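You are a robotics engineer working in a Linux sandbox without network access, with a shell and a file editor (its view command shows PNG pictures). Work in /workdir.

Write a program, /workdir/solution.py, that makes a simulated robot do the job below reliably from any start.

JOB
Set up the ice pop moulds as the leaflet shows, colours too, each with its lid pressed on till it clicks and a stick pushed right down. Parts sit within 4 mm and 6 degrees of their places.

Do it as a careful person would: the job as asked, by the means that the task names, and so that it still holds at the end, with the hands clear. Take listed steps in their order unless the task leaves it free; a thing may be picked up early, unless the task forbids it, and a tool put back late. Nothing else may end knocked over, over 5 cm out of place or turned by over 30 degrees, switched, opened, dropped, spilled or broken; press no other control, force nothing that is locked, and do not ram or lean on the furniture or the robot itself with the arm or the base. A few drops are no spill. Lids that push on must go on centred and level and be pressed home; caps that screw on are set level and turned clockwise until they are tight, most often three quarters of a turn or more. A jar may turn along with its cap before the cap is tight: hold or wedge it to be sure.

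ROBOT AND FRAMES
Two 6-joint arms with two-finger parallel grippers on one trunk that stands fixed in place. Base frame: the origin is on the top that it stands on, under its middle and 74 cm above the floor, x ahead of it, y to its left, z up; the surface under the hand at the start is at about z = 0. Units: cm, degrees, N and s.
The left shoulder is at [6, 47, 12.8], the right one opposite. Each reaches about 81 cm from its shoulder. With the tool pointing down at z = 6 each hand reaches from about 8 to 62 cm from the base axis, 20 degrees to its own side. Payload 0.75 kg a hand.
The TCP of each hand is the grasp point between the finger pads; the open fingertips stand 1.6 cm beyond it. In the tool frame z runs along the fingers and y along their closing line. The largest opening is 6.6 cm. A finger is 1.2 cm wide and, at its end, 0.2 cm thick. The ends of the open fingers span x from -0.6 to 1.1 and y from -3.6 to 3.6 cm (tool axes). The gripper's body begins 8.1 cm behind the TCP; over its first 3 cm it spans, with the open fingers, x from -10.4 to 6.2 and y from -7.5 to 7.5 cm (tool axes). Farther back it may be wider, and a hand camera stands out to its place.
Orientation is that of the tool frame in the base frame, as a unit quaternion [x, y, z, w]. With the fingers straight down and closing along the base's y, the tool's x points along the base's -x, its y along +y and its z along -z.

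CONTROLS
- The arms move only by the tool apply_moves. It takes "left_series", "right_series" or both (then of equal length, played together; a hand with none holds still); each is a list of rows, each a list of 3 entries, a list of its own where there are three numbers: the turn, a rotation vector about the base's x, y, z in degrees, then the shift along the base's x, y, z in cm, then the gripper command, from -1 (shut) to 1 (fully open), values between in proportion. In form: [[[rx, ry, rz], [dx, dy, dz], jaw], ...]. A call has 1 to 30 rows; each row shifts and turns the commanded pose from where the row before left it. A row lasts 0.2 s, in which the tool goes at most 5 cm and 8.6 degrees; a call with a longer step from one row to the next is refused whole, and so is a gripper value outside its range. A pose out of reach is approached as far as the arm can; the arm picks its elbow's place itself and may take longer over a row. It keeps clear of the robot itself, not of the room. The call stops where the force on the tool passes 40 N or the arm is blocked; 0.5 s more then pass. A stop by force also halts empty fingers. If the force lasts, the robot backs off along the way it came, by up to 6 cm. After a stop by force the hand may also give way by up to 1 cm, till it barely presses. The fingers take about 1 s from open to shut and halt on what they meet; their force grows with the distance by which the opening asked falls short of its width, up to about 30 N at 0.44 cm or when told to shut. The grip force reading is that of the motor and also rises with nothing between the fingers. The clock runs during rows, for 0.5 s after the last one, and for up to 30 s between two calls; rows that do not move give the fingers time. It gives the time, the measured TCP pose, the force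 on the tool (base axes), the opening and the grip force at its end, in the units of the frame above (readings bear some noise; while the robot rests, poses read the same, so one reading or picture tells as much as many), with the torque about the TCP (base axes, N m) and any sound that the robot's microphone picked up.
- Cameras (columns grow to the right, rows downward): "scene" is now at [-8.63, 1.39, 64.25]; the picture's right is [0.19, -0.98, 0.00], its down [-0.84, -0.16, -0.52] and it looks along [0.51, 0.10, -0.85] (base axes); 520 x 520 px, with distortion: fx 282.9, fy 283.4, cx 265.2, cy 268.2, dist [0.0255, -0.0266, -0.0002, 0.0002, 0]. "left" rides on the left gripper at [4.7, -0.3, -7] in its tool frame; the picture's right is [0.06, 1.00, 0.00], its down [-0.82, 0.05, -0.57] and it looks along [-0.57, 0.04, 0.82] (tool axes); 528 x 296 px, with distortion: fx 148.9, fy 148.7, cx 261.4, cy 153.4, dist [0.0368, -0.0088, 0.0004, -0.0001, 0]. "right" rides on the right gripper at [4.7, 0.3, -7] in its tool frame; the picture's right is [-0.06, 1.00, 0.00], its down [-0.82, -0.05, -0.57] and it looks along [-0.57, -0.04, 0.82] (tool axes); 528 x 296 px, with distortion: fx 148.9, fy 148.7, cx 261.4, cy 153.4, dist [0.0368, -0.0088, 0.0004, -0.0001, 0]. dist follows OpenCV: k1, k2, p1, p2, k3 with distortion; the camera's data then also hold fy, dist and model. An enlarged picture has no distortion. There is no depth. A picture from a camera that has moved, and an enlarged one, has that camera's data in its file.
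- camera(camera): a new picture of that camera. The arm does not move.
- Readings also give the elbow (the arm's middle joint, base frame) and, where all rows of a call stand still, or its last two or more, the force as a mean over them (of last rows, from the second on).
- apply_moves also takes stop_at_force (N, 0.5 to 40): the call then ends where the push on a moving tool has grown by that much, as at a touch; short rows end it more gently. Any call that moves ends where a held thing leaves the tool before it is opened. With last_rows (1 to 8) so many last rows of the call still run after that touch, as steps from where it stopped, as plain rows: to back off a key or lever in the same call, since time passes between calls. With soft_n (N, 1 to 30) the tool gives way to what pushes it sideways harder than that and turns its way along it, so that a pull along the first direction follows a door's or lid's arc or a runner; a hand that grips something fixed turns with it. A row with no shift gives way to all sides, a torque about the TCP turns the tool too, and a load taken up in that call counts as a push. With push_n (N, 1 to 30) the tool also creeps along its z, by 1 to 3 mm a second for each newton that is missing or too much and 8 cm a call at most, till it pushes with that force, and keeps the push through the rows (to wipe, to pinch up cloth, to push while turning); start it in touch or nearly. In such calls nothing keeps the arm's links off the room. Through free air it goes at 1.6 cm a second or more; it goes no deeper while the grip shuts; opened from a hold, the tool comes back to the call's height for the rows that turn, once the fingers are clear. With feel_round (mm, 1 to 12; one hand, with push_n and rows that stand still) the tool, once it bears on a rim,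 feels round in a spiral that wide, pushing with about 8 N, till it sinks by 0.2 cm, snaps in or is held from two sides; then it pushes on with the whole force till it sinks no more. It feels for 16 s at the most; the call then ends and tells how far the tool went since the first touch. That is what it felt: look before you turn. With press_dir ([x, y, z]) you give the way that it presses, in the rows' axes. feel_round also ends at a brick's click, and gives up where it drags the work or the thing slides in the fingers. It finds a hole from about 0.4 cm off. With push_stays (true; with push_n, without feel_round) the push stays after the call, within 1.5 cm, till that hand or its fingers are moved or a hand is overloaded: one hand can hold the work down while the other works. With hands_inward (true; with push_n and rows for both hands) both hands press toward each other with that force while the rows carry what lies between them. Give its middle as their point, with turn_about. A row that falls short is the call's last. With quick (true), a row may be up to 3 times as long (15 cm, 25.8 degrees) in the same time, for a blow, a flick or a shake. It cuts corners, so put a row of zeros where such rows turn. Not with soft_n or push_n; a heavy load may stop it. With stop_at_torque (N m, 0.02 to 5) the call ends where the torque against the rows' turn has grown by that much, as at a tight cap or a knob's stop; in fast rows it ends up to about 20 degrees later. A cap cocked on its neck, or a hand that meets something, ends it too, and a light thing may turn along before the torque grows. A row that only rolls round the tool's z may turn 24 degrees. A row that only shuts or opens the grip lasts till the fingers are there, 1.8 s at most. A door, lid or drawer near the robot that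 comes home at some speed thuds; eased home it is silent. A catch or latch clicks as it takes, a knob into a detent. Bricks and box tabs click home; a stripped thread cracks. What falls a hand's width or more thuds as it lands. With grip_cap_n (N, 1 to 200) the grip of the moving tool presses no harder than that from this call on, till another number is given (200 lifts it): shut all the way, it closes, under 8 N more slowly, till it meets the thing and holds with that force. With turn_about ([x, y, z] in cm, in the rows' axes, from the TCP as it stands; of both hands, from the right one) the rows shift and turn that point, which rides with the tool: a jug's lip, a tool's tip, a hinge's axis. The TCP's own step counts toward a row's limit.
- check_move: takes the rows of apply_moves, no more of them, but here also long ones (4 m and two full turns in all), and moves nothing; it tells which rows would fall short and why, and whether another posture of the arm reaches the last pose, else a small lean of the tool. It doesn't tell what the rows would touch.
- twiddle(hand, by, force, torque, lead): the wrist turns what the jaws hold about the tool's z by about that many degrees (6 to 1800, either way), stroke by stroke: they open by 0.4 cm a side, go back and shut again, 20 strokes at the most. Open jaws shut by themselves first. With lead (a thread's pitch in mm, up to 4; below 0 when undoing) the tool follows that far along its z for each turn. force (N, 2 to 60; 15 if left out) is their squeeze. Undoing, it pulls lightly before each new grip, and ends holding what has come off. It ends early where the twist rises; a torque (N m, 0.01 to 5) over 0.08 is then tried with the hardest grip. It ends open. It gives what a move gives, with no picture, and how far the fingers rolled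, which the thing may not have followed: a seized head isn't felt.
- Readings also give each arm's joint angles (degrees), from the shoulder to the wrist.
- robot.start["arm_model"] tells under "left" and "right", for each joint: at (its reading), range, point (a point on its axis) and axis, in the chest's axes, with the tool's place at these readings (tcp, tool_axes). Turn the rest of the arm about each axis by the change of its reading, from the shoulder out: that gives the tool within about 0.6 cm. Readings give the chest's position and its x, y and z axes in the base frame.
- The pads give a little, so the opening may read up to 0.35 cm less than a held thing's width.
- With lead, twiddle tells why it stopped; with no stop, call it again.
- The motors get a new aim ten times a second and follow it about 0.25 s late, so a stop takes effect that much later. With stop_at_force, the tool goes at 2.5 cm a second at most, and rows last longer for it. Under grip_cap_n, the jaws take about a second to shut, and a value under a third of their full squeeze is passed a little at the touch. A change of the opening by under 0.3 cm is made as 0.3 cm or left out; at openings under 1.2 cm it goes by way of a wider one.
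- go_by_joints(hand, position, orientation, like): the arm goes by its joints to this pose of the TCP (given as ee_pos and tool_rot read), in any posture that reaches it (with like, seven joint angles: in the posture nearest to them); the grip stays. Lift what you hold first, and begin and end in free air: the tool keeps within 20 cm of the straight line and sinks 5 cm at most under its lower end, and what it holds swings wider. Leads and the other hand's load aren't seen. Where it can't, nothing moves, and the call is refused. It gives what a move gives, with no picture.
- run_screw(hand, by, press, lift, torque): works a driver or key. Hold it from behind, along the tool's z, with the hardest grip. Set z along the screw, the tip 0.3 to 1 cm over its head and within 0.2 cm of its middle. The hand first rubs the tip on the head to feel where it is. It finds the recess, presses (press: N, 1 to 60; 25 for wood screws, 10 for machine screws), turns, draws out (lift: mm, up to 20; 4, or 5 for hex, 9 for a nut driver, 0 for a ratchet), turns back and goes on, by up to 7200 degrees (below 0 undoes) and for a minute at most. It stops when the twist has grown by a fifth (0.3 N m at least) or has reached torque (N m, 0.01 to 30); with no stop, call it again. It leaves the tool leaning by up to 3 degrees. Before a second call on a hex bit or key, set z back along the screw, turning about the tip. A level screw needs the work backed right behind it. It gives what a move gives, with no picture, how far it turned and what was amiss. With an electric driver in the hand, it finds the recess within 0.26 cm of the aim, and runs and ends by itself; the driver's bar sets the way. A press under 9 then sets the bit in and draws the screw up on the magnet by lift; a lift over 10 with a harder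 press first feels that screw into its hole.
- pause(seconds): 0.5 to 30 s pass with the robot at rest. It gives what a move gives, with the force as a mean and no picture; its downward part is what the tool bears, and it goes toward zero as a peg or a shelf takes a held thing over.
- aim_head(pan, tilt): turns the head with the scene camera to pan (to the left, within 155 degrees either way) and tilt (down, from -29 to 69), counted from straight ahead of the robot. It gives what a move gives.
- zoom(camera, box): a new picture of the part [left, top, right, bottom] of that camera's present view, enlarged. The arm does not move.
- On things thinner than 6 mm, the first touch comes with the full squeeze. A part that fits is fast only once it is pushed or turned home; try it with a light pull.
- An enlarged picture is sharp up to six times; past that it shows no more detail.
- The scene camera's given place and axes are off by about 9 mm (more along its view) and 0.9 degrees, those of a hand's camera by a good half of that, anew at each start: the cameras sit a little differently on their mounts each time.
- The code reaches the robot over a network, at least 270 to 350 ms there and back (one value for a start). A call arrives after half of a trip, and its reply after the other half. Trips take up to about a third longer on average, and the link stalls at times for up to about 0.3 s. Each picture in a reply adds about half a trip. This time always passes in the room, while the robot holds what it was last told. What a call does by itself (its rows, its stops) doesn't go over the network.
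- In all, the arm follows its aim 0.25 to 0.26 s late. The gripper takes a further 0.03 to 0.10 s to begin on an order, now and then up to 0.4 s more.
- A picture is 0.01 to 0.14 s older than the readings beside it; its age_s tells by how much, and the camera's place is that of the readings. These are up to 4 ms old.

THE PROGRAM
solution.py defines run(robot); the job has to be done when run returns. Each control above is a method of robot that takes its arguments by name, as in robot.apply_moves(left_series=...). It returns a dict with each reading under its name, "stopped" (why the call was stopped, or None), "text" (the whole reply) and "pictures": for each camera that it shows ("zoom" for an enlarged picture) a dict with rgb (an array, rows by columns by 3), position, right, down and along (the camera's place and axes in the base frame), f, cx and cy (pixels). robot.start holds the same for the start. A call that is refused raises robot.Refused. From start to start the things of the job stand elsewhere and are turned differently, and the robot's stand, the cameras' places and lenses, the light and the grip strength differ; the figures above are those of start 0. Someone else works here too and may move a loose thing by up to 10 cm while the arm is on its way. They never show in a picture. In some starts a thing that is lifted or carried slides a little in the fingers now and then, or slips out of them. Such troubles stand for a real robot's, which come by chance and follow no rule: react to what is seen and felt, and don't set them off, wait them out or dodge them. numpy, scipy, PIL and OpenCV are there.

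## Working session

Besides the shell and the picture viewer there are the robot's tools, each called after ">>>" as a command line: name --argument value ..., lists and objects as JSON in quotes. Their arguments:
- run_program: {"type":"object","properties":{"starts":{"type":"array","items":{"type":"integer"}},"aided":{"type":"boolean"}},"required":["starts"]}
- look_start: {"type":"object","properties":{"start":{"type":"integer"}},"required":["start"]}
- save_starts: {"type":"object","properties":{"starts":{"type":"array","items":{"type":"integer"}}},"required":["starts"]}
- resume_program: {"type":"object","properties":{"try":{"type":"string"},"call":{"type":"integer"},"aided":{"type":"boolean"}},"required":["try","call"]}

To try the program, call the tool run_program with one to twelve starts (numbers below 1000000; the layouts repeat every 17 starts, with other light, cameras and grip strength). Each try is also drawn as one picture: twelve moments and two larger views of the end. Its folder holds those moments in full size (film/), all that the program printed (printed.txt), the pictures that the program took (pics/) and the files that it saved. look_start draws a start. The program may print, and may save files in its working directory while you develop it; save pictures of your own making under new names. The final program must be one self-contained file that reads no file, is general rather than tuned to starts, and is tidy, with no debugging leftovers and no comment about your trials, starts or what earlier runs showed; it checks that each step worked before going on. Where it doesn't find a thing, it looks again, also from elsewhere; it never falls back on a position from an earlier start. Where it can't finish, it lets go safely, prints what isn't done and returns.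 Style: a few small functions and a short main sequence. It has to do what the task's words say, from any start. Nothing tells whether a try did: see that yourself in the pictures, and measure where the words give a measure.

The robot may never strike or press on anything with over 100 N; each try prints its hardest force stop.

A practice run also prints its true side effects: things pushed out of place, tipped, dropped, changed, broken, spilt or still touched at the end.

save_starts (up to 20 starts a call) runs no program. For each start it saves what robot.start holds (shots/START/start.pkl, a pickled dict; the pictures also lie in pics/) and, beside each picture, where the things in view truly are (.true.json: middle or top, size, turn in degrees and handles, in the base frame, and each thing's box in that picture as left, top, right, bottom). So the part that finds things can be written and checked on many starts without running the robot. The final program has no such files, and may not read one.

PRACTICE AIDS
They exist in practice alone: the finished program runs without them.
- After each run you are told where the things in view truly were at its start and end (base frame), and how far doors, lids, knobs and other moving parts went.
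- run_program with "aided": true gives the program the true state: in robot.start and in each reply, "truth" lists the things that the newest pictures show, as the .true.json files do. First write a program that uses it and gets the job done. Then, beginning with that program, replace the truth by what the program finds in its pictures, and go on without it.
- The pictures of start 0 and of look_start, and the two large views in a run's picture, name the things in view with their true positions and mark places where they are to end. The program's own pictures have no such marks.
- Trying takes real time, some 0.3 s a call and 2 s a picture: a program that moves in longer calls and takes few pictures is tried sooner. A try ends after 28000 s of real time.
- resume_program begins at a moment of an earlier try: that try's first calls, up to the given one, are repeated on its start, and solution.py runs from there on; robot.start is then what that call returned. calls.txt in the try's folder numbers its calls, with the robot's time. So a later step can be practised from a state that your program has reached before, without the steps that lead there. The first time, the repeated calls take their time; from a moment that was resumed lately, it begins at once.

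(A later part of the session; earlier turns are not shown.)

```bash
cd /workdir; ls; ls src dev; wc -l src/*.py; cat dev/build.sh; cat dev/dbg.py; cat dev/e7.py
```

```text
__pycache__
bak
dev
pics
runs
shots
solution.py
src
start0
dev:
a.png
b.png
b0.py
base0.py
build.sh
cal.pkl
cal1.py
cal2.py
cal3.py
cal4.py
dbg.py
df.py
dimfit.py
e2.py
e3.py
e4.py
e5.py
e6.py
e7.py
fake.py
fm.py
lf.py
m0.png
m1.png
mapcheck.py
mont.py
reach.py
rp.py
s1.py
s10.py
s11.py
s12.py
s13.py
s14.py
s15.py
s16.py
s17.py
s18.py
s2.py
s3.py
s4.py
s5.py
s6.py
s7.py
s8.py
s9.py
show.py
sol.py
tr.py
vis.py

src:
a_geom.py
b_shapes.py
c_vision.py
d_cell.py
e_arm.py
f_travel.py
g_plan.py
h_hands.py
i_job.py
   76 src/a_geom.py
  114 src/b_shapes.py
  207 src/c_vision.py
  157 src/d_cell.py
  164 src/e_arm.py
  137 src/f_travel.py
   97 src/g_plan.py
  206 src/h_hands.py
   99 src/i_job.py
 1257 total
#!/bin/bash
# build.sh extra...: all of src plus development files
cd /workdir; cat src/*.py > dev/sol.py; for f in "$@"; do cat dev/$f >> dev/sol.py; done; cp dev/sol.py solution.py; python3 -m py_compile solution.py && wc -l solution.py
# ---------------------------------------------------------------- development only
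import pickle, time, os
np.set_printoptions(precision=2, suppress=True, linewidth=200)
class Spy:
    def __init__(s, robot):
        s.r, s.start, s.Refused, s.log, s.tag, s.state, s.n = robot, robot.start, robot.Refused, [], '', robot.start, 0; s.moves=[]
    def __getattr__(s, name):
        def call(**kw):
            z = getattr(s.r, name)(**kw); s.n += 1
            if 'time' in z: s.state = z
            if name=='apply_moves' and ('heard' in z['text'] or z['stopped']): print('   !! c',s.n,(z['stopped'] or '')[:110],z.get('heard'))
            if name=='apply_moves':
                a='left' if 'left_series' in kw else 'right'; s.moves.append(dict(n=s.n,arm=a,opt={k:v for k,v in kw.items() if 'series' not in k},rows=len(kw[a+'_series']),sum=np.sum([r[1] for r in kw[a+'_series']],0),stopped=z['stopped'],heard=z.get('heard'),truth=z.get('truth'),**{k:z[a+'_'+k] for k in ('ee_pos','force','grip_width','joint angles')}))
            if z.get('truth'): s.truth = z['truth']
            if name in ('camera', 'zoom'):
                s.log.append(dict(n=s.n, tag=s.tag, cam=kw['camera'], box=kw.get('box'), pic=list(z['pictures'].values())[0], truth=z.get('truth'),
                    state={k: v for k, v in s.state.items() if k not in ('pictures', 'text', 'truth', 'arm_model')}))
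            return z
        return call
    def save(s): pickle.dump(s.log, open('log.pkl', 'wb')); pickle.dump(s.moves,open('moves.pkl','wb')); pickle.dump(FITS, open('fits.pkl','wb'))
def draw(view, parts, others=(), sc=1, col=(0,255,255)):
    im = cv2.resize(np.clip(view.rgb,0,255).astype(np.uint8), None, fx=sc, fy=sc, interpolation=cv2.INTER_CUBIC)
    for p in parts:
        for x, y in outline(view, p, others, 150)[1]:
            cv2.circle(im, (int(round(((x+.5)*sc-.5)*16)), int(round(((y+.5)*sc-.5)*16))), 10, col, -1, cv2.LINE_AA, 4)
    return im
def draw_fit(view, parts, others=(), sc=1, reach=5, im=None):
    if im is None: im = cv2.resize(np.clip(view.rgb,0,255).astype(np.uint8), None, fx=sc, fy=sc, interpolation=cv2.INTER_CUBIC)
    def dot(p,c): cv2.circle(im, (int(round(((p[0]+.5)*sc-.5)*16)), int(round(((p[1]+.5)*sc-.5)*16))), 14, c, -1, cv2.LINE_AA, 4)
    for p in parts:
        P,u,d=outline(view,p,others,140)
        if not len(P): continue
        o,f,fr=find_edges(view,u,d,p.colour,reach)
        for i in range(len(u)):
            dot(u[i],(0,255,255) if f[i] and abs(o[i])<1.2 else (255,255,0) if f[i] else (255,0,255) if fr[i] else (90,90,90))
            if f[i] and abs(o[i])>=1.2: dot(u[i]+d[i]*o[i],(255,0,0))
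    return im
def crop(im,view,parts,sc,size):
    u=np.concatenate([view.pixels(put(p.T,p.shape.corners)) for p in parts]); c=(u.min(0)+u.max(0))/2*sc
    return cv2.getRectSubPix(im,(size,size),(float(c[0]),float(c[1])))
FITS={}
_init=View.__init__
def _vinit(v,picture,gains,camera=None):
    _init(v,picture,gains,camera); v.gains=gains; v.n=DBG['robot'].n if DBG['robot'] else 0
View.__init__=_vinit
_fit=fit; DBG=dict(on=False,n=0,tag='',robot=None)
_track=track
def track(views,parts,sigma,others=(),pivot=None,least=.55):
    before=[p.T.copy() for p in parts]; pv=(parts[0].T if pivot is None else pivot).copy(); shares=[]
    global fit
    def spy(*a,**k):
        r=_fit(*a,**k); shares.append((r.share if r.count>=20 else 0,r.count)); return r
    fit=spy
    try: ok=_track(views,parts,sigma,others,pivot,least)
    finally: fit=_fit
    if DBG['robot']:
        x=untwist(inv(pv)@parts[0].T@inv(before[0])@pv); oth=[o for o in others if o not in parts]; sh,n=max(shares); DBG['n']+=1
        ims=[draw_fit(v,parts,oth+list(parts),1) for v in views]; ims=[cv2.resize(i,None,fx=296/i.shape[0],fy=296/i.shape[0],interpolation=cv2.INTER_AREA) for i in ims]; im=np.hstack(ims)
        cv2.putText(im,f"{DBG['n']} c{DBG['robot'].n} {parts[0].kind} {sh:.2f} {n}",(3,14),0,.5,(255,255,0),1); cv2.imwrite(f"f{DBG['n']:03d}.jpg",im[:,:,::-1],[1,88])
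        d=lambda p,T=None:(p.kind,p.colour,(p.T if T is None else T).copy())
        FITS[DBG['n']]=dict(views=[(v.n,v.T.copy(),v.gains) for v in views],parts=[d(p,T) for p,T in zip(parts,before)],pivot=pv,sigma=sigma,others=[d(o) for o in oth],share=sh,count=n,ok=ok,least=least,tag=DBG['robot'].tag)
        print(f"   fit#{DBG['n']} c{DBG['robot'].n} {parts[0].kind}x{len(parts)} {'ok' if ok else 'FAILED'} {sh:.2f} n {n} tries {len(shares)}",x)
    return ok
def start_debug(robot):
    robot=Spy(robot); DBG['robot']=robot; return robot
def tell_truth(robot,kind,near=None):
    ts=[t for t in getattr(robot,'truth',[]) if kind in t['name']]
    if near is not None: ts=sorted(ts,key=lambda t:norm(np.array(t['centre'])-near))[:1]
    for t in ts: print('   TRUTH',t['name'],t['centre'],t['yaw'],t.get('tilt'))
_print=print; _dbg=[]
def print(*a,**k):
    if DBG['robot'] is None: return _print(*a,**k)
    if not _dbg: _dbg.append(open('dbg.txt','w'))
    _print(*a,file=_dbg[0],flush=True,**k)
_mount=mount
def mount(cell,kind,colour,support,offset):
    r=DBG['robot']; r.tag=kind; print('MOUNT',colour,kind,'c',r.n,'t',cell.readings['time'])
    p=_mount(cell,kind,colour,support,offset); return p
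def run(robot):
    robot=start_debug(robot); cell=Cell(robot); t0=time.process_time()
    try:
        clear_view(cell); robot.tag='survey'; whole=survey(cell)
        for p in cell.parts: print(p,p.T[:3,3],round(heading(p.T),1))
        cv2.imwrite('survey.png',draw(whole,cell.parts,cell.parts,2)[:,:,::-1])
        rows=read_leaflet(cell); print(rows)
        robot.tag='cal'
        for arm in cell.arms[::-1]: calibrate(cell,arm)
        assemble(cell,rows)
        for arm in cell.arms: park(cell,arm)
        _print('DONE')
    except Trouble as e:
        print('TROUBLE',e); _print('TROUBLE',e)
        try:
            cell.picture('left'); cell.picture('right'); cell.scene()
        except Exception: pass
    finally: print('cpu',time.process_time()-t0); robot.save()
```

```bash
cd /workdir; cat src/a_geom.py src/b_shapes.py
```

```text
"""Sets up the ice pop moulds: holder on the stand, moulds as the leaflet shows, lids, sticks.

Lengths are in cm and angles in degrees.  Poses are 4x4 matrices in the table's frame.
Things are found by fitting the outlines of their shapes to the pictures.
"""
import collections
import contextlib
import copy
import itertools

import cv2
import numpy as np
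from numpy.linalg import inv, norm
from scipy.ndimage import gaussian_filter1d
from scipy.optimize import least_squares
from scipy.spatial.transform import Rotation

cv2.setNumThreads(1)


# ---------------------------------------------------------------- geometry

def pose(rotation=np.eye(3), position=(0, 0, 0)):
    T = np.eye(4)
    T[:3, :3], T[:3, 3] = rotation, position
    return T


def shift(x=0, y=0, z=0):
    return pose(position=(x, y, z))


def turn(axis, angle):
    i, j = {"x": (1, 2), "y": (2, 0), "z": (0, 1)}[axis]
    T = np.eye(4)
    T[i, i] = T[j, j] = np.cos(np.radians(angle))
    T[j, i] = np.sin(np.radians(angle))
    T[i, j] = -T[j, i]
    return T


def twist(x):
    """The pose of a shift x[:3] and a rotation vector x[3:]."""
    return pose(Rotation.from_rotvec(x[3:], degrees=True).as_matrix(), x[:3])


def untwist(T):
    return np.r_[T[:3, 3], Rotation.from_matrix(T[:3, :3]).as_rotvec(degrees=True)]


def gap(A, B):
    """Distance and angle between two poses."""
    x = untwist(inv(A) @ B)
    return norm(x[:3]), norm(x[3:])


def put(T, points):
    return np.asarray(points, float) @ T[:3, :3].T + T[:3, 3]


def unit(v):
    return v / np.maximum(norm(v, axis=-1, keepdims=True), 1e-9)


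def ramp(x, zero, one):
    return np.clip((x - zero) / (one - zero), 0, 1)


def heading(T):
    return np.degrees(np.arctan2(T[1, 0], T[0, 0]))


def upright(T, z=0):
    return shift(T[0, 3], T[1, 3], z) @ turn("z", heading(T))


# ---------------------------------------------------------------- shapes

def ring(length, width, radius, z, centre=(0, 0)):
    """The corners of a level rectangle with rounded corners."""
    steps = np.linspace(0, 90, 4) if radius else np.zeros(1)
    t = np.radians(np.add.outer([0, 90, 180, 270], steps).ravel())
    sx, sy = np.repeat([[1, -1, -1, 1], [1, 1, -1, -1]], len(steps), axis=1)
    return np.c_[centre[0] + sx * (length / 2 - radius) + radius * np.cos(t),
                 centre[1] + sy * (width / 2 - radius) + radius * np.sin(t), np.full(len(t), z)]


def prism(length, width, radius, low, high, centre=(0, 0)):
    return np.array([ring(length, width, radius, z, centre) for z in (low, high)])


def edges_of(solid):
    """The lower, upper and side edges of a solid, each as start, end and the normals of its faces."""
    low, high = solid
    up = np.tile(unit(np.cross(low[1] - low[0], low[2] - low[1])), (len(low), 1))
    side = unit(np.cross(np.roll(low, -1, 0) - low, high - low))
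    return [np.stack([low, np.roll(low, -1, 0), side, -up], 1),
            np.stack([high, np.roll(high, -1, 0), side, up], 1),
            np.stack([low, high, side, np.roll(side, 1, 0)], 1)]


class Shape:
    """Convex solids with the origin under their middle, x along their length and z up."""

    def __init__(self, solids, edges=None, frame=np.eye(4)):
        self.frame, self.boxes = frame, np.array([[s.min((0, 1)), s.max((0, 1))] for s in solids])
        self.solids = [put(frame, s.reshape(-1, 3)) for s in solids]
        self.edges = np.concatenate(edges or [e for s in solids for e in edges_of(put(frame, s))])
        self.corners = np.concatenate(self.solids)
        self.middle = (self.corners.min(0) + self.corners.max(0)) / 2


def holder_shape():
    plate = prism(24, 13, 0, 0, 0.4)
    holes = [prism(4.54, 2.64, 0.3, 0, 0.4, c) for c in SLOTS] + [prism(0.82, 0.82, 0.27, 0, 0.4, c) for c in POSTS]
    rims = [edges_of(h)[1] * np.array([1, 1, -1, 1])[:, None] for h in holes]
    return Shape([plate, prism(5.6, 0.8, 0, 0.4, 2.4)], [edges_of(plate)[1]] + rims)


def stand_shape():
    plate = prism(24, 13, 0, 0, 0.42)
    posts = [prism(1.2, 1.2, 0.59, 0.42, SHOULDER, c) for c in POSTS]
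    pins = [prism(0.6, 0.6, 0.29, SHOULDER, 6.1, c) for c in POSTS]
    return Shape([plate] + posts + pins, [edges_of(plate)[1]] + [edges_of(p)[2] for p in posts])


def lid_shape():
    flange = prism(4.86, 2.98, 0.67, PLUG, PLUG + 0.18)
    return Shape([flange, prism(1.95, 1.2, 0.15, PLUG + 0.18, 2.1)], edges_of(flange))


def fingers_shape():
    finger = np.array([ring(1.59, 0.8, 0, 0, (0.135, 3.7)), ring(1.2, 0.2, 0, TIP, (0, 3.4))])
    pair = [finger, (finger * [1, -1, 1])[:, ::-1]]
    return Shape(pair, [e for s in pair for e in edges_of(s)[1:]])


def stick_solid(low, x=0):
    t = np.radians(np.linspace(0, 90, 4))
    end = np.c_[0.15 + 0.35 * np.cos(t), STICK - 0.35 + 0.35 * np.sin(t)]
    foot = [[-0.5, low], [0.5, low]] if low else np.r_[end * [-1, -1], end[::-1] * [1, -1]] + [0, STICK]
    face = np.r_[end, end[::-1] * [-1, 1], foot]
    return np.array([np.c_[face[:, 0] + x, np.full(len(face), y), face[:, 1]] for y in (0.1, -0.1)])


SLOTS = [(x, y) for y in (3.4, -3.4) for x in (-6.8, 0, 6.8)]
POSTS = [(x, y) for y in (5, -5) for x in (-10.6, 10.6)]
RACK_SLOTS = [3.4 * (i - 2.5) for i in range(6)]
FLOOR, SHOULDER, MOULD, STICK, PLUG, RACK_FLOOR, TIP = 0.8, 5.0, 7.2, 11.4, 0.7, 0.6, 1.6
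CUP = np.array([ring(4.04, 2.13, 0.6, 0.3), ring(4.5, 2.6, 0.58, MOULD)])
SHEET = turn("x", 60) @ shift(y=15)
SHAPES = {
    "stand": stand_shape(),
    "holder": holder_shape(),
    "mould": Shape([CUP]),
    "covered": Shape([CUP], edges_of(CUP)[:1]),
    "lid": lid_shape(),
    "stick": Shape([stick_solid(0)]),
    "row": Shape([stick_solid(2.4, x) + [0, 0, RACK_FLOOR] for x in RACK_SLOTS]),
    "rack": Shape([prism(21, 5, 0, 0, 3)]),
    "leaflet": Shape([prism(42, 30, 0, -0.05, 0.05)], frame=SHEET),
    "fingers": fingers_shape(),
    "pole": Shape([prism(4.5, 4.5, 0, 0, 70), prism(9, 9, 0, -1, 3)], frame=turn("y", -10)),
    "foot": Shape([prism(19, 19, 0, 0, 2.5), prism(13, 13, 0, 0, 15)]),
}


class Part:
    def __init__(self, kind, colour, T):
        self.kind, self.colour, self.T, self.shape = kind, colour, T, SHAPES[kind]
        self.seat = self.view = None

    def at(self, T):
        moved = copy.copy(self)
        moved.T = T
        return moved

    @property
    def middle(self):
        return put(self.T, self.shape.middle)

    def __str__(self):
        return f"{self.colour} {self.kind}"


def corners(*parts, margin=0):
    points = np.concatenate([put(p.T, p.shape.corners) for p in parts])
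    return np.r_[points - margin, points + margin]
```

```bash
cd /workdir; cat src/c_vision.py
```

```text
# ---------------------------------------------------------------- pictures

HUES = {"blue": (215, 16, 32, 0.25, 0.5), "pink": (341, 12, 26, 0.3, 0.5), "green": (110, 28, 55, 0.25, 0.5),
        "yellow": (46, 9, 18, 0.6, 0.78), "wood": (38, 6, 14, 0.2, 0.32), "brown": (22, 12, 18, 0.25, 0.35),
        "purple": (295, 35, 55, 0.15, 0.3), "teal": (160, 32, 44, 0.12, 0.25), "olive": (90, 42, 52, 0.1, 0.25)}
MIRRORED = {"pink": "purple", "green": "teal", "yellow": "olive"}  # how the glossy moulds look over the blue holder


def likeness(rgb, colour):
    """How well each pixel has the colour, from 0 to 1."""
    h, s, v = cv2.split(cv2.cvtColor(rgb / 255, cv2.COLOR_RGB2HSV))
    if colour in ("white", "steel"):
        return ramp(s, 0.38, 0.22) * ramp(v, 0.14, 0.26)
    if colour == "black":
        return ramp(v, 0.3, 0.17) * ramp(s * v, 0.09, 0.05)
    hue, near, far, pale, full = HUES[colour]
    if colour == "wood":
        h = h + 3 * ramp(v, 0.55, 0.75)
    match = ramp(abs((h - hue + 180) % 360 - 180), far, near) * ramp(s, pale, full) * ramp(v, 0.04, 0.12)
    return match * ramp(s, 0.85, 0.72) if colour == "wood" else match


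def white_balance(picture):
    """The gains that give the table top its usual tint and brightness."""
    view = View(picture, np.ones(3, np.float32))
    u = view.pixels(np.mgrid[8:56, -40:41, 0:1].reshape(3, -1).T)
    column, row = u[view.shows(u)].astype(int).T
    samples = view.rgb[row, column][None]
    samples = samples[likeness(samples, "brown") > 0.5]
    usual = np.float32([120, 82, 58])
    return usual / np.median(samples, axis=0) if len(samples) > 100 else np.ones(3, np.float32)


class View:
    """A picture with its lens and the pose T of its camera."""

    def __init__(self, picture, gains, camera=None):
        self.rgb, self.camera = picture["rgb"] * gains, camera
        self.size = np.array(self.rgb.shape[1::-1])
        self.focal = np.array([picture["f"], picture.get("fy", picture["f"])])
        self.centre = np.array([picture["cx"], picture["cy"]])
        self.dist = picture.get("dist", np.zeros(5))
        u, _, v = np.linalg.svd(np.array([picture["right"], picture["down"], picture["along"]]).T)
        self.T = self.read = pose(u @ v, picture["position"])

    def pixels(self, points):
        Q = put(inv(self.T), points)
        x = Q[..., :2] / np.maximum(Q[..., 2:], 0.1)
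        r2 = np.minimum((x * x).sum(-1, keepdims=True), 5)
        k1, k2, p1, p2 = self.dist[:4]
        x = x * (1 + k1 * r2 + k2 * r2 * r2 + 2 * (x @ [p2, p1])[..., None]) + r2 * [p2, p1]
        return x * self.focal + self.centre

    def ground(self, pixel, z):
        """The point at height z that the pixel shows."""
        x = (np.asarray(pixel) - self.centre) / self.focal
        r2 = x @ x
        ray = self.T[:3, :3] @ np.r_[x / (1 + self.dist[0] * r2 + self.dist[1] * r2 * r2), 1]
        return self.T[:3, 3] + ray * (z - self.T[2, 3]) / min(ray[2], -0.02)

    def shows(self, pixels, border=4):
        return (pixels > border).all(-1) & (pixels < self.size - 1 - border).all(-1)

    def paint(self, part, image, value, scale=1, origin=0):
        for solid in part.shape.solids:
            points = ((self.pixels(put(part.T, solid)) + 0.5) * scale - 0.5 - origin) * 16
            cv2.fillConvexPoly(image, cv2.convexHull(np.clip(points, -1e5, 1e5).astype(np.int32)), value, shift=4)
        return image


def hidden(eye, points, others):
    """Which points lie behind or in one of the other parts."""
    blocked = np.zeros(len(points), bool)
    for other in others:
        back = inv(other.T @ other.shape.frame)
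        start, rays = put(back, eye), put(back, points) - put(back, eye)
        t = (other.shape.boxes + [[-0.1], [0.1]] - start)[:, :, None] / (rays + 1e-9)
        enter, leave = t.min(1).max(-1), t.max(1).min(-1)
        blocked |= ((enter < leave) & (leave > 0) & (enter < 1 - 0.45 / norm(rays, axis=1))).any(0)
    return blocked


def outline(view, part, others=(), count=320):
    """Visible points of the part's silhouette, with their pixels and outward directions in the picture."""
    A, B = put(part.T, part.shape.edges[:, 0]), put(part.T, part.shape.edges[:, 1])
    N1, N2 = part.shape.edges[:, 2] @ part.T[:3, :3].T, part.shape.edges[:, 3] @ part.T[:3, :3].T
    eye, along = view.T[:3, 3], view.T[:3, 2]
    keep = (((eye - A) * N1).sum(1) * ((eye - A) * N2).sum(1) < 0) & (np.maximum(A @ along, B @ along) > eye @ along + 1)
    A, B, N = A[keep], B[keep], (N1 + N2)[keep]
    lengths = np.minimum(norm(view.pixels(A) - view.pixels(B), axis=1), 800)
    ends = np.cumsum(lengths)
    t = np.arange(1, lengths.sum(), 2.5)
    i = np.searchsorted(ends, t)
    P = B[i] + (A[i] - B[i]) * ((ends[i] - t) / lengths[i])[:, None]
    keep = np.flatnonzero(view.shows(view.pixels(P)) & ((P - eye) @ along > 1))
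    keep = keep[::len(keep) // count + 1]
    keep = keep[~hidden(eye, P[keep], [o for o in others if o is not part])]
    P, run, N = P[keep], unit(B - A)[i[keep]], N[i[keep]]
    out = unit(np.cross(P - eye, run))
    out *= np.sign((out * N).sum(1))[:, None]
    u = view.pixels(P)
    d = unit(view.pixels(P + 0.01 * run) - u)[:, ::-1] * [1, -1]
    return P, u, d * np.sign((d * (view.pixels(P + 0.01 * out) - u)).sum(1))[:, None]


def find_edges(view, u, d, colour, reach):
    """Offsets along d at which the colour ends; where that was found; where the robot is not in the way."""
    t = np.arange(-reach - 4, reach + 5)
    line, across = u[:, None] + d[:, None] * t[:, None], d[:, None, ::-1] * [1.2, -1.2]
    profile = sum(cv2.remap(view.rgb, (line + k * across).astype(np.float32), None, cv2.INTER_LINEAR,
                            borderMode=cv2.BORDER_REPLICATE) for k in (-1, 0, 1)) / 3
    like, dark = likeness(profile, colour), likeness(profile, "black") * (colour != "black")
    if colour in MIRRORED:
        like = np.maximum(like, 0.7 * likeness(profile, MIRRORED[colour]))
    slope = norm(gaussian_filter1d(profile, 0.9, axis=1, order=1), axis=2)
    inside = np.maximum(like[:, 1:-7], (like[:, :-8] + like[:, 2:-6]) / 2)
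    contrast = np.clip(inside - (like[:, 6:-2] + like[:, 7:-1] + like[:, 8:]) / 3, 0, 1)
    before, peak, after = slope[:, 3:-5], slope[:, 4:-4], slope[:, 5:-3]
    score = contrast * np.sqrt(peak) * (peak >= before) * (peak > after) * (1 - 0.3 * (t[4:-4] / reach) ** 2)
    i, j = np.arange(len(u)), score.argmax(1)
    fine = (after - before)[i, j] / (2 * (2 * peak - before - after)[i, j] + 1e-6)
    found = (score[i, j] > 0) & (contrast[i, j] > 0.25) & (peak[i, j] > 2) & (dark[i, j + 8] < 0.6)
    free = np.maximum(dark[:, reach], dark[:, reach + 8]) < 0.6
    return t[4:-4][j] + np.clip(fine, -0.5, 0.5), found, free


Fit = collections.namedtuple("Fit", "motion share count visible spread")


def fit(views, parts, pivot, sigma, reaches, others=()):
    """The motion of the parts, about the pivot and of about the size sigma, that lays their outlines
    on the pictures; the share of the outline that then lies on an edge; the number of such points; the covariance."""
    x, sigma, share, count = np.zeros(6), np.array(sigma) + 1e-6, 0, 0
    for reach in reaches:
        frame = pivot @ twist(x)
        moved = [p.at(frame @ inv(pivot) @ p.T) for p in parts]
        around = [o for o in others if o not in parts] + moved
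        rows, offsets, visible = [np.zeros((0, 6))], [np.zeros(0)], 0
        for view, part in itertools.product(views, moved):
            P, u, d = outline(view, part, around)
            if len(P):
                offset, found, free = find_edges(view, u, d, part.colour, reach)
                visible += (free | found).sum()
                P, u, d, axes = P[found], u[found], d[found], frame[:3, :3].T[:, None]
                steps = np.r_[axes + 0 * P, np.radians(np.cross(axes, P - frame[:3, 3]))]
                rows.append(((view.pixels(P + 1e-3 * steps) - u) * d).sum(-1).T * 1e3)
                offsets.append(offset[found])
        J, offset, step = np.concatenate(rows), np.concatenate(offsets), np.zeros(6)
        for scale in reach * np.array([0.6, 0.35, 0.2, 0.15, 0.15]):
            weight = (1 + ((offset - J @ step) / scale) ** 2) ** -2 / max(2, reach) ** 2
            step = np.linalg.solve(J.T * weight @ J + np.diag(sigma ** -2), J.T * weight @ offset - x / sigma ** 2)
        x = untwist(twist(x) @ twist(step))
        count = (abs(offset - J @ step) < 0.4 * reach).sum()
        share = count / max(visible, 1)
    return Fit(pivot @ twist(x) @ inv(pivot), share, count, visible, inv(J.T * weight @ J + np.diag(sigma ** -2)))


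def track(views, parts, sigma, others=(), pivot=None, least=0.55):
    """Moves the parts, which may be off by about sigma, to where the pictures show them; tells whether they do."""
    pivot = parts[0].T if pivot is None else pivot
    reaches = [int(r * min(views[0].focal[0], 700) / 300 + 2) for r in (16, 8, 4, 2)]
    best, rng = Fit(np.eye(4), 0, 0, 0, None), np.random.default_rng(0)
    for spread in [0] + [1] * 8 + [2.2] * (16 if len(parts) == 1 else 4):
        nudge = pivot @ twist(rng.normal(size=6) * sigma * spread) @ inv(pivot)
        moved = [p.at(nudge @ p.T) for p in parts]
        found = fit(views, moved, nudge @ pivot, sigma, reaches, [o for o in others if o not in parts])
        if found.count >= 20 and found.share > best.share + 0.1:
            best = found._replace(motion=found.motion @ nudge)
        if best.share > 0.75:
            break
    for part in parts if best.share >= least else ():
        part.T = best.motion @ part.T
    return best.share >= least


def scan(view, candidates, radius, taken=()):
    """Slides each candidate's silhouette over the picture; gives them, shifted, the best match first."""
    outer = np.ptp(view.pixels(put(candidates[0].T, candidates[0].shape.corners)), axis=0).max()
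    scale = min(1, (160 if candidates[0].kind == "row" else 50) / outer)
    like = likeness(view.rgb, candidates[0].colour)
    gain = 2 * like - 1 + 0.6 * (1 - like) * likeness(view.rgb, "black")
    for part in taken:
        view.paint(part, gain, -0.3)
    pad, r = 400, int(radius * scale) + 1
    gain = np.pad(cv2.resize(gain, None, fx=scale, fy=scale, interpolation=cv2.INTER_AREA), pad, constant_values=-0.3)
    ranked = []
    for part in candidates:
        u = view.pixels(put(part.T, part.shape.corners)) * scale
        low, high = np.floor(u.min(0)).astype(int) - 3, np.ceil(u.max(0)).astype(int) + 3
        if min(low) - r < -pad or (high + r + pad > gain.shape[::-1]).any():
            continue
        mask = view.paint(part, np.zeros((high - low)[::-1], np.float32), 1, scale, low)
        mask -= 0.4 * (cv2.dilate(mask, np.ones((5, 5))) - mask)
        window = gain[pad + low[1] - r:pad + high[1] + r, pad + low[0] - r:pad + high[0] + r]
        _, best, _, where = cv2.minMaxLoc(cv2.matchTemplate(window, mask, cv2.TM_CCORR))
        middle = view.ground(view.pixels(part.middle) + (np.array(where) - r) / scale, part.middle[2])
        ranked.append((best, part.at(shift(*middle - part.middle) @ part.T)))
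    return [part for _, part in sorted(ranked, key=lambda item: -item[0])]


def blobs(mask, least):
    """The middles and extents of the mask's patches, the largest first."""
    _, _, stats, middles = cv2.connectedComponentsWithStats(mask.astype(np.uint8))
    order = 1 + np.argsort(-stats[1:, 4])
    return [(middles[i], stats[i, :4]) for i in order if stats[i, 4] >= least]
```

```bash
cd /workdir; cat src/d_cell.py
```

```text
# ---------------------------------------------------------------- the table and what is on it

COLOURS = ("pink", "green", "yellow")
STOCK = [("holder", "blue", 1), ("leaflet", "white", 1), ("stand", "steel", 1), *[("mould", c, 2) for c in COLOURS],
         ("row", "wood", 1), ("lid", "white", 6)]
FLAT = [1, 1, 0.05, 0, 0, 6]


class Cell:
    """The robot's link, its latest readings, and the parts that are known."""

    def __init__(self, robot):
        self.robot, self.readings, self.parts, self.heard = robot, robot.start, [], ""
        self.gains = {name: white_balance(p) for name, p in robot.start["pictures"].items()}
        self.scene_error, self.overview, self.failed = np.eye(4), None, []
        self.arms = [Arm(self, "left"), Arm(self, "right")]
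        self.fixtures = [Part("pole", "black", np.eye(4))]
        self.fixtures += [Part("foot", "black", shift(*arm.shoulder[:2])) for arm in self.arms]

    def all(self, kind, placed=None):
        return [p for p in self.parts if p.kind == kind and placed in (None, bool(p.seat))]

    def one(self, kind):
        if not self.all(kind):
            raise Trouble(f"the {kind} is not to be seen")
        return self.all(kind)[0]

    def assembly(self):
        return [p for p in self.parts if p.seat or p.kind == "stand"]

    def picture(self, camera):
        return View(self.robot.camera(camera=camera)["pictures"][camera], self.gains[camera], camera)

    def scene(self):
        self.overview = self.picture("scene")
        self.overview.T = self.overview.T @ self.scene_error
        return self.overview

    def zoom(self, whole, points, margin=6):
        """An enlarged picture of the points, from where the whole one was taken."""
        u = whole.pixels(points)
        low, high = np.maximum(u.min(0) - margin, 0), np.minimum(u.max(0) + margin, whole.size)
        half = whole.size / 2 * np.clip(((high - low) / whole.size).max(), 1 / 6, 1)
        middle = np.clip((low + high) / 2, half, whole.size - half)
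        reply = self.robot.zoom(camera=whole.camera, box=[int(v) for v in np.r_[middle - half, middle + half]])
        view = View(reply["pictures"]["zoom"], self.gains[whole.camera], whole.camera)
        view.T = whole.T
        return view


def resting(kind, colour, middle):
    """The ways in which a part can rest on the table with its middle over the given point."""
    step = 15 if kind in ("mould", "lid") else 6
    turns = range(-150, -29, step) if kind == "leaflet" else range(0, 180, step)
    parts = [Part(kind, colour, turn("z", angle)) for angle in turns]
    return [p.at(shift(*(middle - p.middle)[:2]) @ p.T) for p in parts]


def identify(cell, whole, kind, colour, pixel, extent, sigma):
    """The part that a patch of its colour in the whole picture shows, or None."""
    guesses = resting(kind, colour, whole.ground(pixel, SHAPES[kind].middle[2]))
    view = cell.zoom(whole, corners(*guesses))
    radius = 0.4 * max(extent[2:]) * view.focal[0] / whole.focal[0]
    best, most = None, 35
    for guess in scan(view, guesses, radius, cell.parts)[:3]:
        found = fit([view], [guess], guess.T, sigma, (14, 9, 9) if kind == "row" else (14, 9, 5, 3, 3), cell.parts)
        if found.share > 0.5 and found.count > most:
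            best, most = guess.at(found.motion @ guess.T), found.count
            best.view = view
    return best


def search(cell, whole, kind, colour, number, sigma=FLAT):
    """Looks for parts of a kind among the unexplained patches of their colour, till there are enough."""
    mask = (likeness(cv2.GaussianBlur(whole.rgb, (3, 3), 0.6), colour) > 0.5).astype(np.uint8)
    if kind in ("row", "leaflet"):
        mask = cv2.morphologyEx(mask, cv2.MORPH_CLOSE, np.ones((13, 13) if kind == "row" else (5, 5)))
    if kind == "lid":
        mask &= whole.rgb.min(2) > 95
    for _ in range(number + 6):
        if sum(p.colour == colour for p in cell.all(kind)) >= number:
            return
        known = np.zeros_like(mask)
        for part in cell.parts:
            whole.paint(part, known, 1)
        mask &= 1 - cv2.dilate(known, np.ones((5, 5)))
        ranked = []
        for pixel, extent in blobs(cv2.morphologyEx(mask, cv2.MORPH_OPEN, np.ones((3, 3))), 25):
            point = whole.ground(pixel, SHAPES[kind].middle[2])
            sample = whole.paint(resting(kind, colour, point)[5], np.zeros_like(mask), 1)
            size = max(extent[2:]) / max(*cv2.boundingRect(sample)[2:], 1)
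            if -12 < point[0] < 90 and abs(point[1]) < 80 and norm(point[:2]) > 6 and 0.4 < size < 2.6:
                ranked.append((abs(np.log(size)), pixel, extent))
        if not ranked:
            return
        _, pixel, (left, top, width, height) = min(ranked, key=lambda item: item[0])
        part = identify(cell, whole, kind, colour, pixel, (left, top, width, height), sigma)
        if part:
            cell.parts.append(part)
        else:
            mask[top:top + height, left:left + width] = 0


def missing(cell):
    stock = [entry for entry in STOCK if entry[0] != "row" or not cell.all("rack")]
    return [(kind, colour, n) for kind, colour, n in stock if sum(p.colour == colour for p in cell.all(kind)) < n]


def find(cell, whole, sigma=FLAT):
    for entry in missing(cell):
        search(cell, whole, *entry, sigma)


def still_there(cell, part):
    """Whether the scene camera shows the part where it is thought to be, as far as it can see that place."""
    view = cell.zoom(cell.overview, corners(part, margin=1.5))
    found = fit([view], [part], part.T, [0.4, 0.4, 0.1, 1, 1, 3], (14, 9, 5, 4), cell.parts)
    print("   still there", part, round(found.share, 2), found.visible)
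    return found.share > 0.4 or found.visible < 30


def level(cell, whole):
    """Corrects the height and tilt of the scene camera so that the parts that it shows stand on the table."""
    parts = [p for p in cell.parts if p.kind in ("holder", "stand", "mould", "lid")]
    fits = [fit([p.view], [p], p.T, [4, 4, 4, 4, 4, 6], (7, 4, 3, 3), cell.parts) for p in parts]
    seen = [(f.motion @ p.T, inv(np.linalg.cholesky(f.spread[2:5, 2:5]))) for p, f in zip(parts, fits)]

    def corrected(x):
        return whole.T @ inv(cell.scene_error) @ twist(x) @ inv(whole.T)

    def misfits(x):
        M = corrected(x)
        return np.concatenate([x / 0.7] + [3 * weight @ untwist(inv(upright(M @ T)) @ M @ T)[2:5] for T, weight in seen])

    x = least_squares(misfits, np.zeros(6), loss="soft_l1").x
    pixels = [whole.pixels(p.middle) for p in cell.parts]
    whole.T, cell.scene_error = corrected(x) @ whole.T, twist(x)
    for part, pixel in zip(cell.parts, pixels):
        part.T, part.view.T = upright(part.T), whole.T
        part.T[:3, 3] += whole.ground(pixel, part.middle[2]) - part.middle
        reaches = (9, 9) if part.kind == "row" else (9, 5, 3)
        part.T = upright(fit([part.view], [part], part.T, FLAT, reaches, cell.parts).motion @ part.T)


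def survey(cell):
    """Finds the parts in the picture of the scene camera."""
    whole = cell.scene()
    for sigma in ([1, 1, 1.2, 0.7, 0.7, 6], FLAT):
        find(cell, whole, sigma)
        level(cell, whole)
    row = cell.one("row")
    cell.parts.remove(row)
    cell.parts += [Part("rack", "brown", row.T)]
    cell.parts += [Part("stick", "wood", row.T @ shift(x, 0, RACK_FLOOR)) for x in RACK_SLOTS]
    return whole
```

```bash
cd /workdir; cat src/e_arm.py src/f_travel.py
```

```text
# ---------------------------------------------------------------- the arms

UPPER, BEND, FORE, HAND = 30.594, 11.31, 30.0, 19.97
LIMITS = np.array([[-172, -100, 5, -172, 12, -172], [172, 68, 172, 172, 124, 172]])
FRICTION = np.array([0.22, 0.38, 0.25, 0.06, 0.06, 0.18])
ERRORS = np.array([2, 0.7, 0.7, 4, 4, 4] + [0.7] * 3 + [0.35] * 3 + [1.2, 1.2, 0.3, 0.15, 0.15, 1])
PARKED = np.array([160, -25, 110, 0, 95, 60])


class Trouble(Exception):
    """A step did not work."""


def sag(q):
    """How far the aim has to lie off the joint angles to bear the arm's weight."""
    upper, fore = np.sin(np.radians([q[1] + BEND, q[1] + q[2]]))
    return np.array([0, -1.1 * (upper + 0.6 * fore), -0.35 * fore, 0, 0, 0])


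def between(a, b, step):
    return list(np.linspace(a, b, int(abs(b - a).max() / step) + 2)[1:])


class Arm:
    """Joint angles q are meant as read; errors holds what the joints, the camera and the foot are off by."""

    def __init__(self, cell, name):
        self.cell, self.name, self.side = cell, name, 1 if name == "right" else -1
        self.shoulder = np.add(cell.readings["arm_model"][name]["point"][1], cell.readings["chest position"])
        self.lens = View(cell.readings["pictures"][name], 1, name)
        self.mount = inv(self.read()) @ self.lens.T
        self.errors, self.play, self.opening = np.zeros(18), np.zeros(6), 6.6
        self.aim = self.q + sag(self.q)
        self.fingers, self.seen_from = np.eye(4), self.q
        self.held = self.grip = None

    def reading(self, name):
        return np.array(self.cell.readings[f"{self.name}_{name}"])

    def read(self):
        return pose(Rotation.from_quat(self.reading("tool_rot")).as_matrix(), self.reading("ee_pos"))

    @property
    def q(self):
        return self.angles(self.read())

    def links(self, q):
        """The frames of the shoulder, elbow, wrist and tool of a faultless arm."""
        shoulder = shift(*self.shoulder) @ turn("z", self.side * q[0]) @ turn("y", q[1] + BEND)
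        elbow = shoulder @ shift(z=UPPER) @ turn("y", q[2] - BEND)
        wrist = elbow @ shift(z=FORE) @ turn("z", self.side * q[3]) @ turn("y", q[4])
        return shoulder, elbow, wrist, wrist @ shift(z=HAND) @ turn("z", self.side * q[5])

    def angles(self, T):
        """The inverse of links; a pose beyond reach is drawn in toward the shoulder."""
        x, y, z = T[:3, 3] - HAND * T[:3, 2] - self.shoulder
        out = min(np.hypot(x, y), np.sqrt(max((UPPER + FORE - 0.01) ** 2 - z * z, 0)))
        d2, waist = out * out + z * z, np.degrees(np.arctan2(y, x))
        elbow = np.arccos(np.clip((d2 - UPPER ** 2 - FORE ** 2) / (2 * UPPER * FORE), -1, 1))
        upper = np.arctan2(out, z) - np.arctan2(FORE * np.sin(elbow), UPPER + FORE * np.cos(elbow))
        upper, elbow = np.degrees([upper, elbow])
        M = inv(turn("z", waist) @ turn("y", upper + elbow)) @ T
        roll, pitch, spin = np.degrees([np.arctan2(M[1, 2], M[0, 2]), np.arccos(np.clip(M[2, 2], -1, 1)),
                                        np.arctan2(M[2, 1], -M[2, 0])])
        return np.array([self.side * waist, upper - BEND, elbow + BEND, self.side * roll, pitch, self.side * spin])

    def tool(self, q=None):
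        """Where the fingers truly are."""
        return twist(self.errors[12:]) @ self.links((self.q if q is None else q) + self.errors[:6])[3] @ self.fingers

    def eye(self, q=None):
        return self.tool(q) @ inv(self.fingers) @ self.mount @ twist(self.errors[6:12])

    def solve(self, T):
        return self.angles(inv(twist(self.errors[12:])) @ T @ inv(self.fingers)) - self.errors[:6]

    def reaches(self, T):
        q = self.solve(T)
        return q[2] > BEND + 14 and (q > LIMITS[0]).all() and (q < LIMITS[1]).all()

    def rows(self, path):
        """Rows for a path of joint angles, each joint's aim leading by its friction."""
        rows, last = [], self.aim - sag(self.aim) - self.play
        for q in path:
            self.play = np.clip(self.play + 10 * (q - last), -FRICTION, FRICTION)
            A, B = self.links(self.aim)[3], self.links(q + sag(q) + self.play)[3]
            spin, step = untwist(B @ inv(A))[3:], B[:3, 3] - A[:3, 3]
            n = int(max(norm(spin) / 8, norm(step) / 4.5)) + 1
            rows += [[list(spin / n), list(step / n), self.opening / 3.3 - 1]] * n
            last, self.aim = q, q + sag(q) + self.play
        return rows

    def play_rows(self, rows, **options):
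        """Plays the rows; tells why the arm stopped, if it did."""
        for i in range(0, len(rows), 30):
            reply = self.cell.robot.apply_moves(**{self.name + "_series": rows[i:i + 30]}, **options)
            self.cell.readings = reply
            self.cell.heard += reply.get("heard") or ""
            if reply["stopped"]:
                break
        self.aim = self.q + sag(self.q) + self.play
        if self.held:
            self.held.T = self.tool() @ self.grip
        return reply["stopped"]

    def follow(self, path):
        stopped = self.play_rows(self.rows(path))
        if stopped:
            raise Trouble(f"the {self.name} arm was stopped: {stopped}")

    def feel(self, T, force, step):
        """Goes straight to T; tells whether nothing was in the way."""
        return not self.play_rows(self.rows(self.line(T, step)), stop_at_force=force)

    def press(self, force, rows=6):
        self.play_rows([self.still()] * rows, push_n=force, press_dir=[0, 0, -1])

    def feel_round(self, force, width):
        self.play_rows([self.still()] * 3, push_n=force, press_dir=[0, 0, -1], feel_round=width)

    def ease(self):
        """Takes back a push."""
        self.press(1, 9)

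    def rise(self, height):
        goal = shift(z=height) @ self.tool()
        self.follow(self.line(goal, 0.7))
        self.settle(goal, 0.7)

    def still(self):
        return [[0, 0, 0], [0, 0, 0], self.opening / 3.3 - 1]

    def line(self, T, step=1.0):
        """The joint angles along the straight way to T."""
        start = self.tool()
        x = untwist(inv(start) @ T)
        n = int(max(norm(x[:3]), norm(x[3:]) / 4) / step) + 1
        return [self.solve(start @ twist(x * (i + 1) / n)) for i in range(n)]

    def settle(self, T, within=0.07):
        """Makes up for what the soft joints fall short of T by."""
        for _ in range(3):
            distance, angle = gap(self.tool(), T)
            if distance < within and angle < 6 * within:
                break
            self.follow(self.line(T))

    def jaws(self, opening, **options):
        self.opening = min(opening, 6.6)
        self.play_rows([self.still()] * 3, **options)
        return self.reading("grip_width")

    def grips(self, width=None):
        """Whether there is something between the shut fingers, of that width if one is given."""
        low, high = (0, 6) if width is None else (width - 0.4, width + 0.2)
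        return max(low, 0.04) < self.reading("grip_width") < high

    def look(self, points=None):
        """A picture from the hand, enlarged to the points if there are any."""
        self.lens.T = self.eye()
        view = self.cell.picture(self.name) if points is None else self.cell.zoom(self.lens, points)
        self.seen_from = self.angles(view.read @ inv(self.mount))
        view.T = self.eye(self.seen_from)
        return view


# ---------------------------------------------------------------- room to move

def balls(arm, q, opening):
    """Centres and radii of balls that fill the hand and the forearm; the fingers come first."""
    y = opening / 2
    rods = [[(0.45 * i, j * (y + 0.25), 1.35, 0.25), (1.2 * i, j * (y + 1.9), -6, 1.9)] for i in (-1, 1) for j in (-1, 1)]
    rods += [[(0, -5.2, -10, 2.9), (0, 5.2, -10, 2.9)], [(0, 0, -11, 3), (-7.3, 0, -11, 3.7)],
             [(2, 0, -9.5, 1.5), (*arm.mount[:3, 3] + [0.3, 0, -0.4], 1.7)], [(0, 0, -12, 3.2), (0, 0, -HAND, 4.5)]]
    _, elbow, wrist, tool = arm.links(q + arm.errors[:6])
    rods.append([(0, 0, -HAND, 5), (*put(inv(tool), elbow[:3, 3]), 4)])
    spheres = np.concatenate([np.linspace(*rod, 7) for rod in rods])
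    return put(arm.tool(q), spheres[:, :3]), spheres[:, 3]


def distances(points, obstacles, table=True):
    """How far each point is from the nearest obstacle or the table."""
    nearest = points[:, 2] if table else np.inf
    for part in obstacles:
        local, boxes = put(inv(part.T @ part.shape.frame), points), part.shape.boxes[:, :, None]
        beyond = np.maximum(boxes[:, 0] - local, local - boxes[:, 1])
        nearest = np.minimum(nearest, (norm(np.maximum(beyond, 0), axis=2) + np.minimum(beyond.max(2), 0)).min(0))
    return nearest


def clearance(cell, arm, path, ignore=(), opening=None, finger_bonus=0.0):
    """The least room round the arm along the path."""
    centres, radii = np.concatenate([np.c_[balls(arm, q, opening or arm.opening)] for q in path]).T[:3].T, balls(arm, path[0], 1)[1]
    obstacles = [p for p in cell.parts + cell.fixtures if p not in ignore and p is not arm.held]
    room = distances(centres, obstacles).reshape(len(path), -1) - radii
    room[:, :28] += finger_bonus
    return room.min(1)


def load_clearance(cell, arm, path):
    """The least room round the held part along the path."""
    if not arm.held:
        return np.full(len(path), np.inf)
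    low, high = arm.held.shape.corners.min(0), arm.held.shape.corners.max(0)
    grid = np.stack(np.meshgrid(*[np.linspace(a, b, int((b - a) / 3) + 2) for a, b in zip(low, high)]), -1)
    points = np.concatenate([put(arm.tool(q) @ arm.grip, grid.reshape(-1, 3)) for q in path])
    obstacles = [p for p in cell.parts + cell.fixtures if p is not arm.held]
    return distances(points, obstacles).reshape(len(path), -1).min(1)


def raised(arm, q, height, out):
    """The posture in which the hand and its load are over the height, and no farther out than given."""
    T = arm.tool(q)
    low = min(T[2, 3] - 2, put(T @ arm.grip, arm.held.shape.corners)[:, 2].min() if arm.held else np.inf)
    radial = (T[:3, 3] - arm.shoulder)[:2]
    inward = -unit(radial) * max(norm(radial) - out, 0)
    return np.clip(arm.solve(shift(*inward, max(height - low, 0)) @ T), *LIMITS)


def travel(cell, arm, goal):
    """Takes the arm to the joint angles by the lowest and shortest way that is clear, with the other arm parked."""
    for other in cell.arms:
        if other is not arm and abs(goal - PARKED).max() > 1:
            park(cell, other)
    start, options = arm.q, []
    for height, out in itertools.product((0, 11, 16, 22, 30), (90, 44, 32)):
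        stops = [start, raised(arm, start, height, 90), raised(arm, start, height, out),
                 raised(arm, goal, height, out), raised(arm, goal, height, 90), goal]
        path = [q for a, b in zip(stops, stops[1:]) if abs(a - b).max() > 0.01 for q in between(a, b, 3)] or [goal]
        room = np.minimum(clearance(cell, arm, path), load_clearance(cell, arm, path))
        places = np.array([arm.tool(q)[:3, 3] for q in path])
        needed = np.minimum(room[0] + 0.3 * norm(places - places[0], axis=1), room[-1] + 0.3 * norm(places - places[-1], axis=1))
        options.append(((room - np.minimum(needed - 0.2, 3)).min(), room.min(), path))
        if options[-1][0] >= 0:
            break
    _, least, path = max(options, key=lambda option: option[0])
    if least < -0.3:
        raise Trouble("no clear way for the arm")
    arm.follow(path[:-1][::2] + [goal])


def park(cell, arm):
    if abs(arm.q - PARKED).max() > 6:
        travel(cell, arm, PARKED)


def pointing(position, yaw, lean=0):
    """A tool pose: fingers down, leaning toward the yaw, with the camera on the near and lower side."""
    return shift(*position) @ turn("z", yaw) @ turn("y", 180 - lean)


# ---------------------------------------------------------------- first look and calibration

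def clear_view(cell):
    """Swings both arms out of the picture, drawn in and high over what is not known yet."""
    for arm in cell.arms:
        folded = np.r_[arm.q[0], PARKED[1:]]
        arm.follow(between(arm.q, folded, 5) + between(folded, PARKED, 6))


def locate_eye(cell, arm, view, spread):
    """The hand camera's pose and its weight, from the parts that it sees; None where they do not fit."""
    marks = [p for p in cell.parts if p.kind in ("holder", "mould", "lid")]
    guesses = np.random.default_rng(0).normal(size=(25 if spread else 4, 6)) * [0, 0, 0, 4, 4, 3] * (spread or 0.5)
    expected = view.T
    for guess in [np.zeros(6), *guesses]:
        view.T = expected @ twist(guess)
        found = fit([view], marks, view.T, [1.5, 1.5, 1.5, 4, 4, 4], (20, 12, 7, 4, 3), cell.parts)
        if found.share > 0.7 and found.count > 120:
            view.T = inv(found.motion) @ view.T
            return view.T, inv(np.linalg.cholesky(found.spread + np.diag([0.05] * 3 + [0.1] * 3) ** 2))


def calibrate(cell, arm):
    """Finds the arm's errors by looking at the parts from several postures."""
    sightings, views = [], []

    def misfits(errors):
        arm.errors = errors
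        return np.concatenate([errors / ERRORS] + [weight @ untwist(inv(T) @ arm.eye(q)) for q, T, weight in sightings])

    for out, waist, yaw, lean in [(40, 55, 0, 0), (40, 55, 60, 0), (44, 50, 0, 30), (44, 50, -55, 20), (40, 45, -70, -15),
                                  (28, 35, 0, -15), (28, 50, 70, 15), (34, 65, 20, 25), (44, 65, -30, 0)]:
        place = put(shift(*arm.shoulder[:2]) @ turn("z", arm.side * waist), [out, 0, 19])
        goal = arm.solve(pointing(place, arm.side * (waist + yaw), lean))
        if clearance(cell, arm, [goal]).min() < 4:
            continue
        travel(cell, arm, goal)
        views.append(arm.look())
        seen = locate_eye(cell, arm, views[-1], not sightings)
        if seen:
            sightings.append((arm.seen_from, *seen))
            arm.errors = least_squares(misfits, arm.errors, loss="soft_l1").x
    print(arm.name, len(sightings), arm.errors, misfits(arm.errors)[18:].std())
    if len(sightings) < 5:
        raise Trouble(f"the {arm.name} hand's camera does not make out the parts")
    view, fingers = views[0], Part("fingers", "black", arm.tool())
    view.T, view.rgb = arm.eye(), 0.6 * np.median([v.rgb for v in views], axis=0)
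    track([view], [fingers], [0.3, 0.3, 0.3, 0.2, 0.2, 0.2])
    arm.fingers = shift(*put(inv(arm.tool()), fingers.T[:3, 3]))
    print("   fingers", arm.fingers[:3, 3])
```

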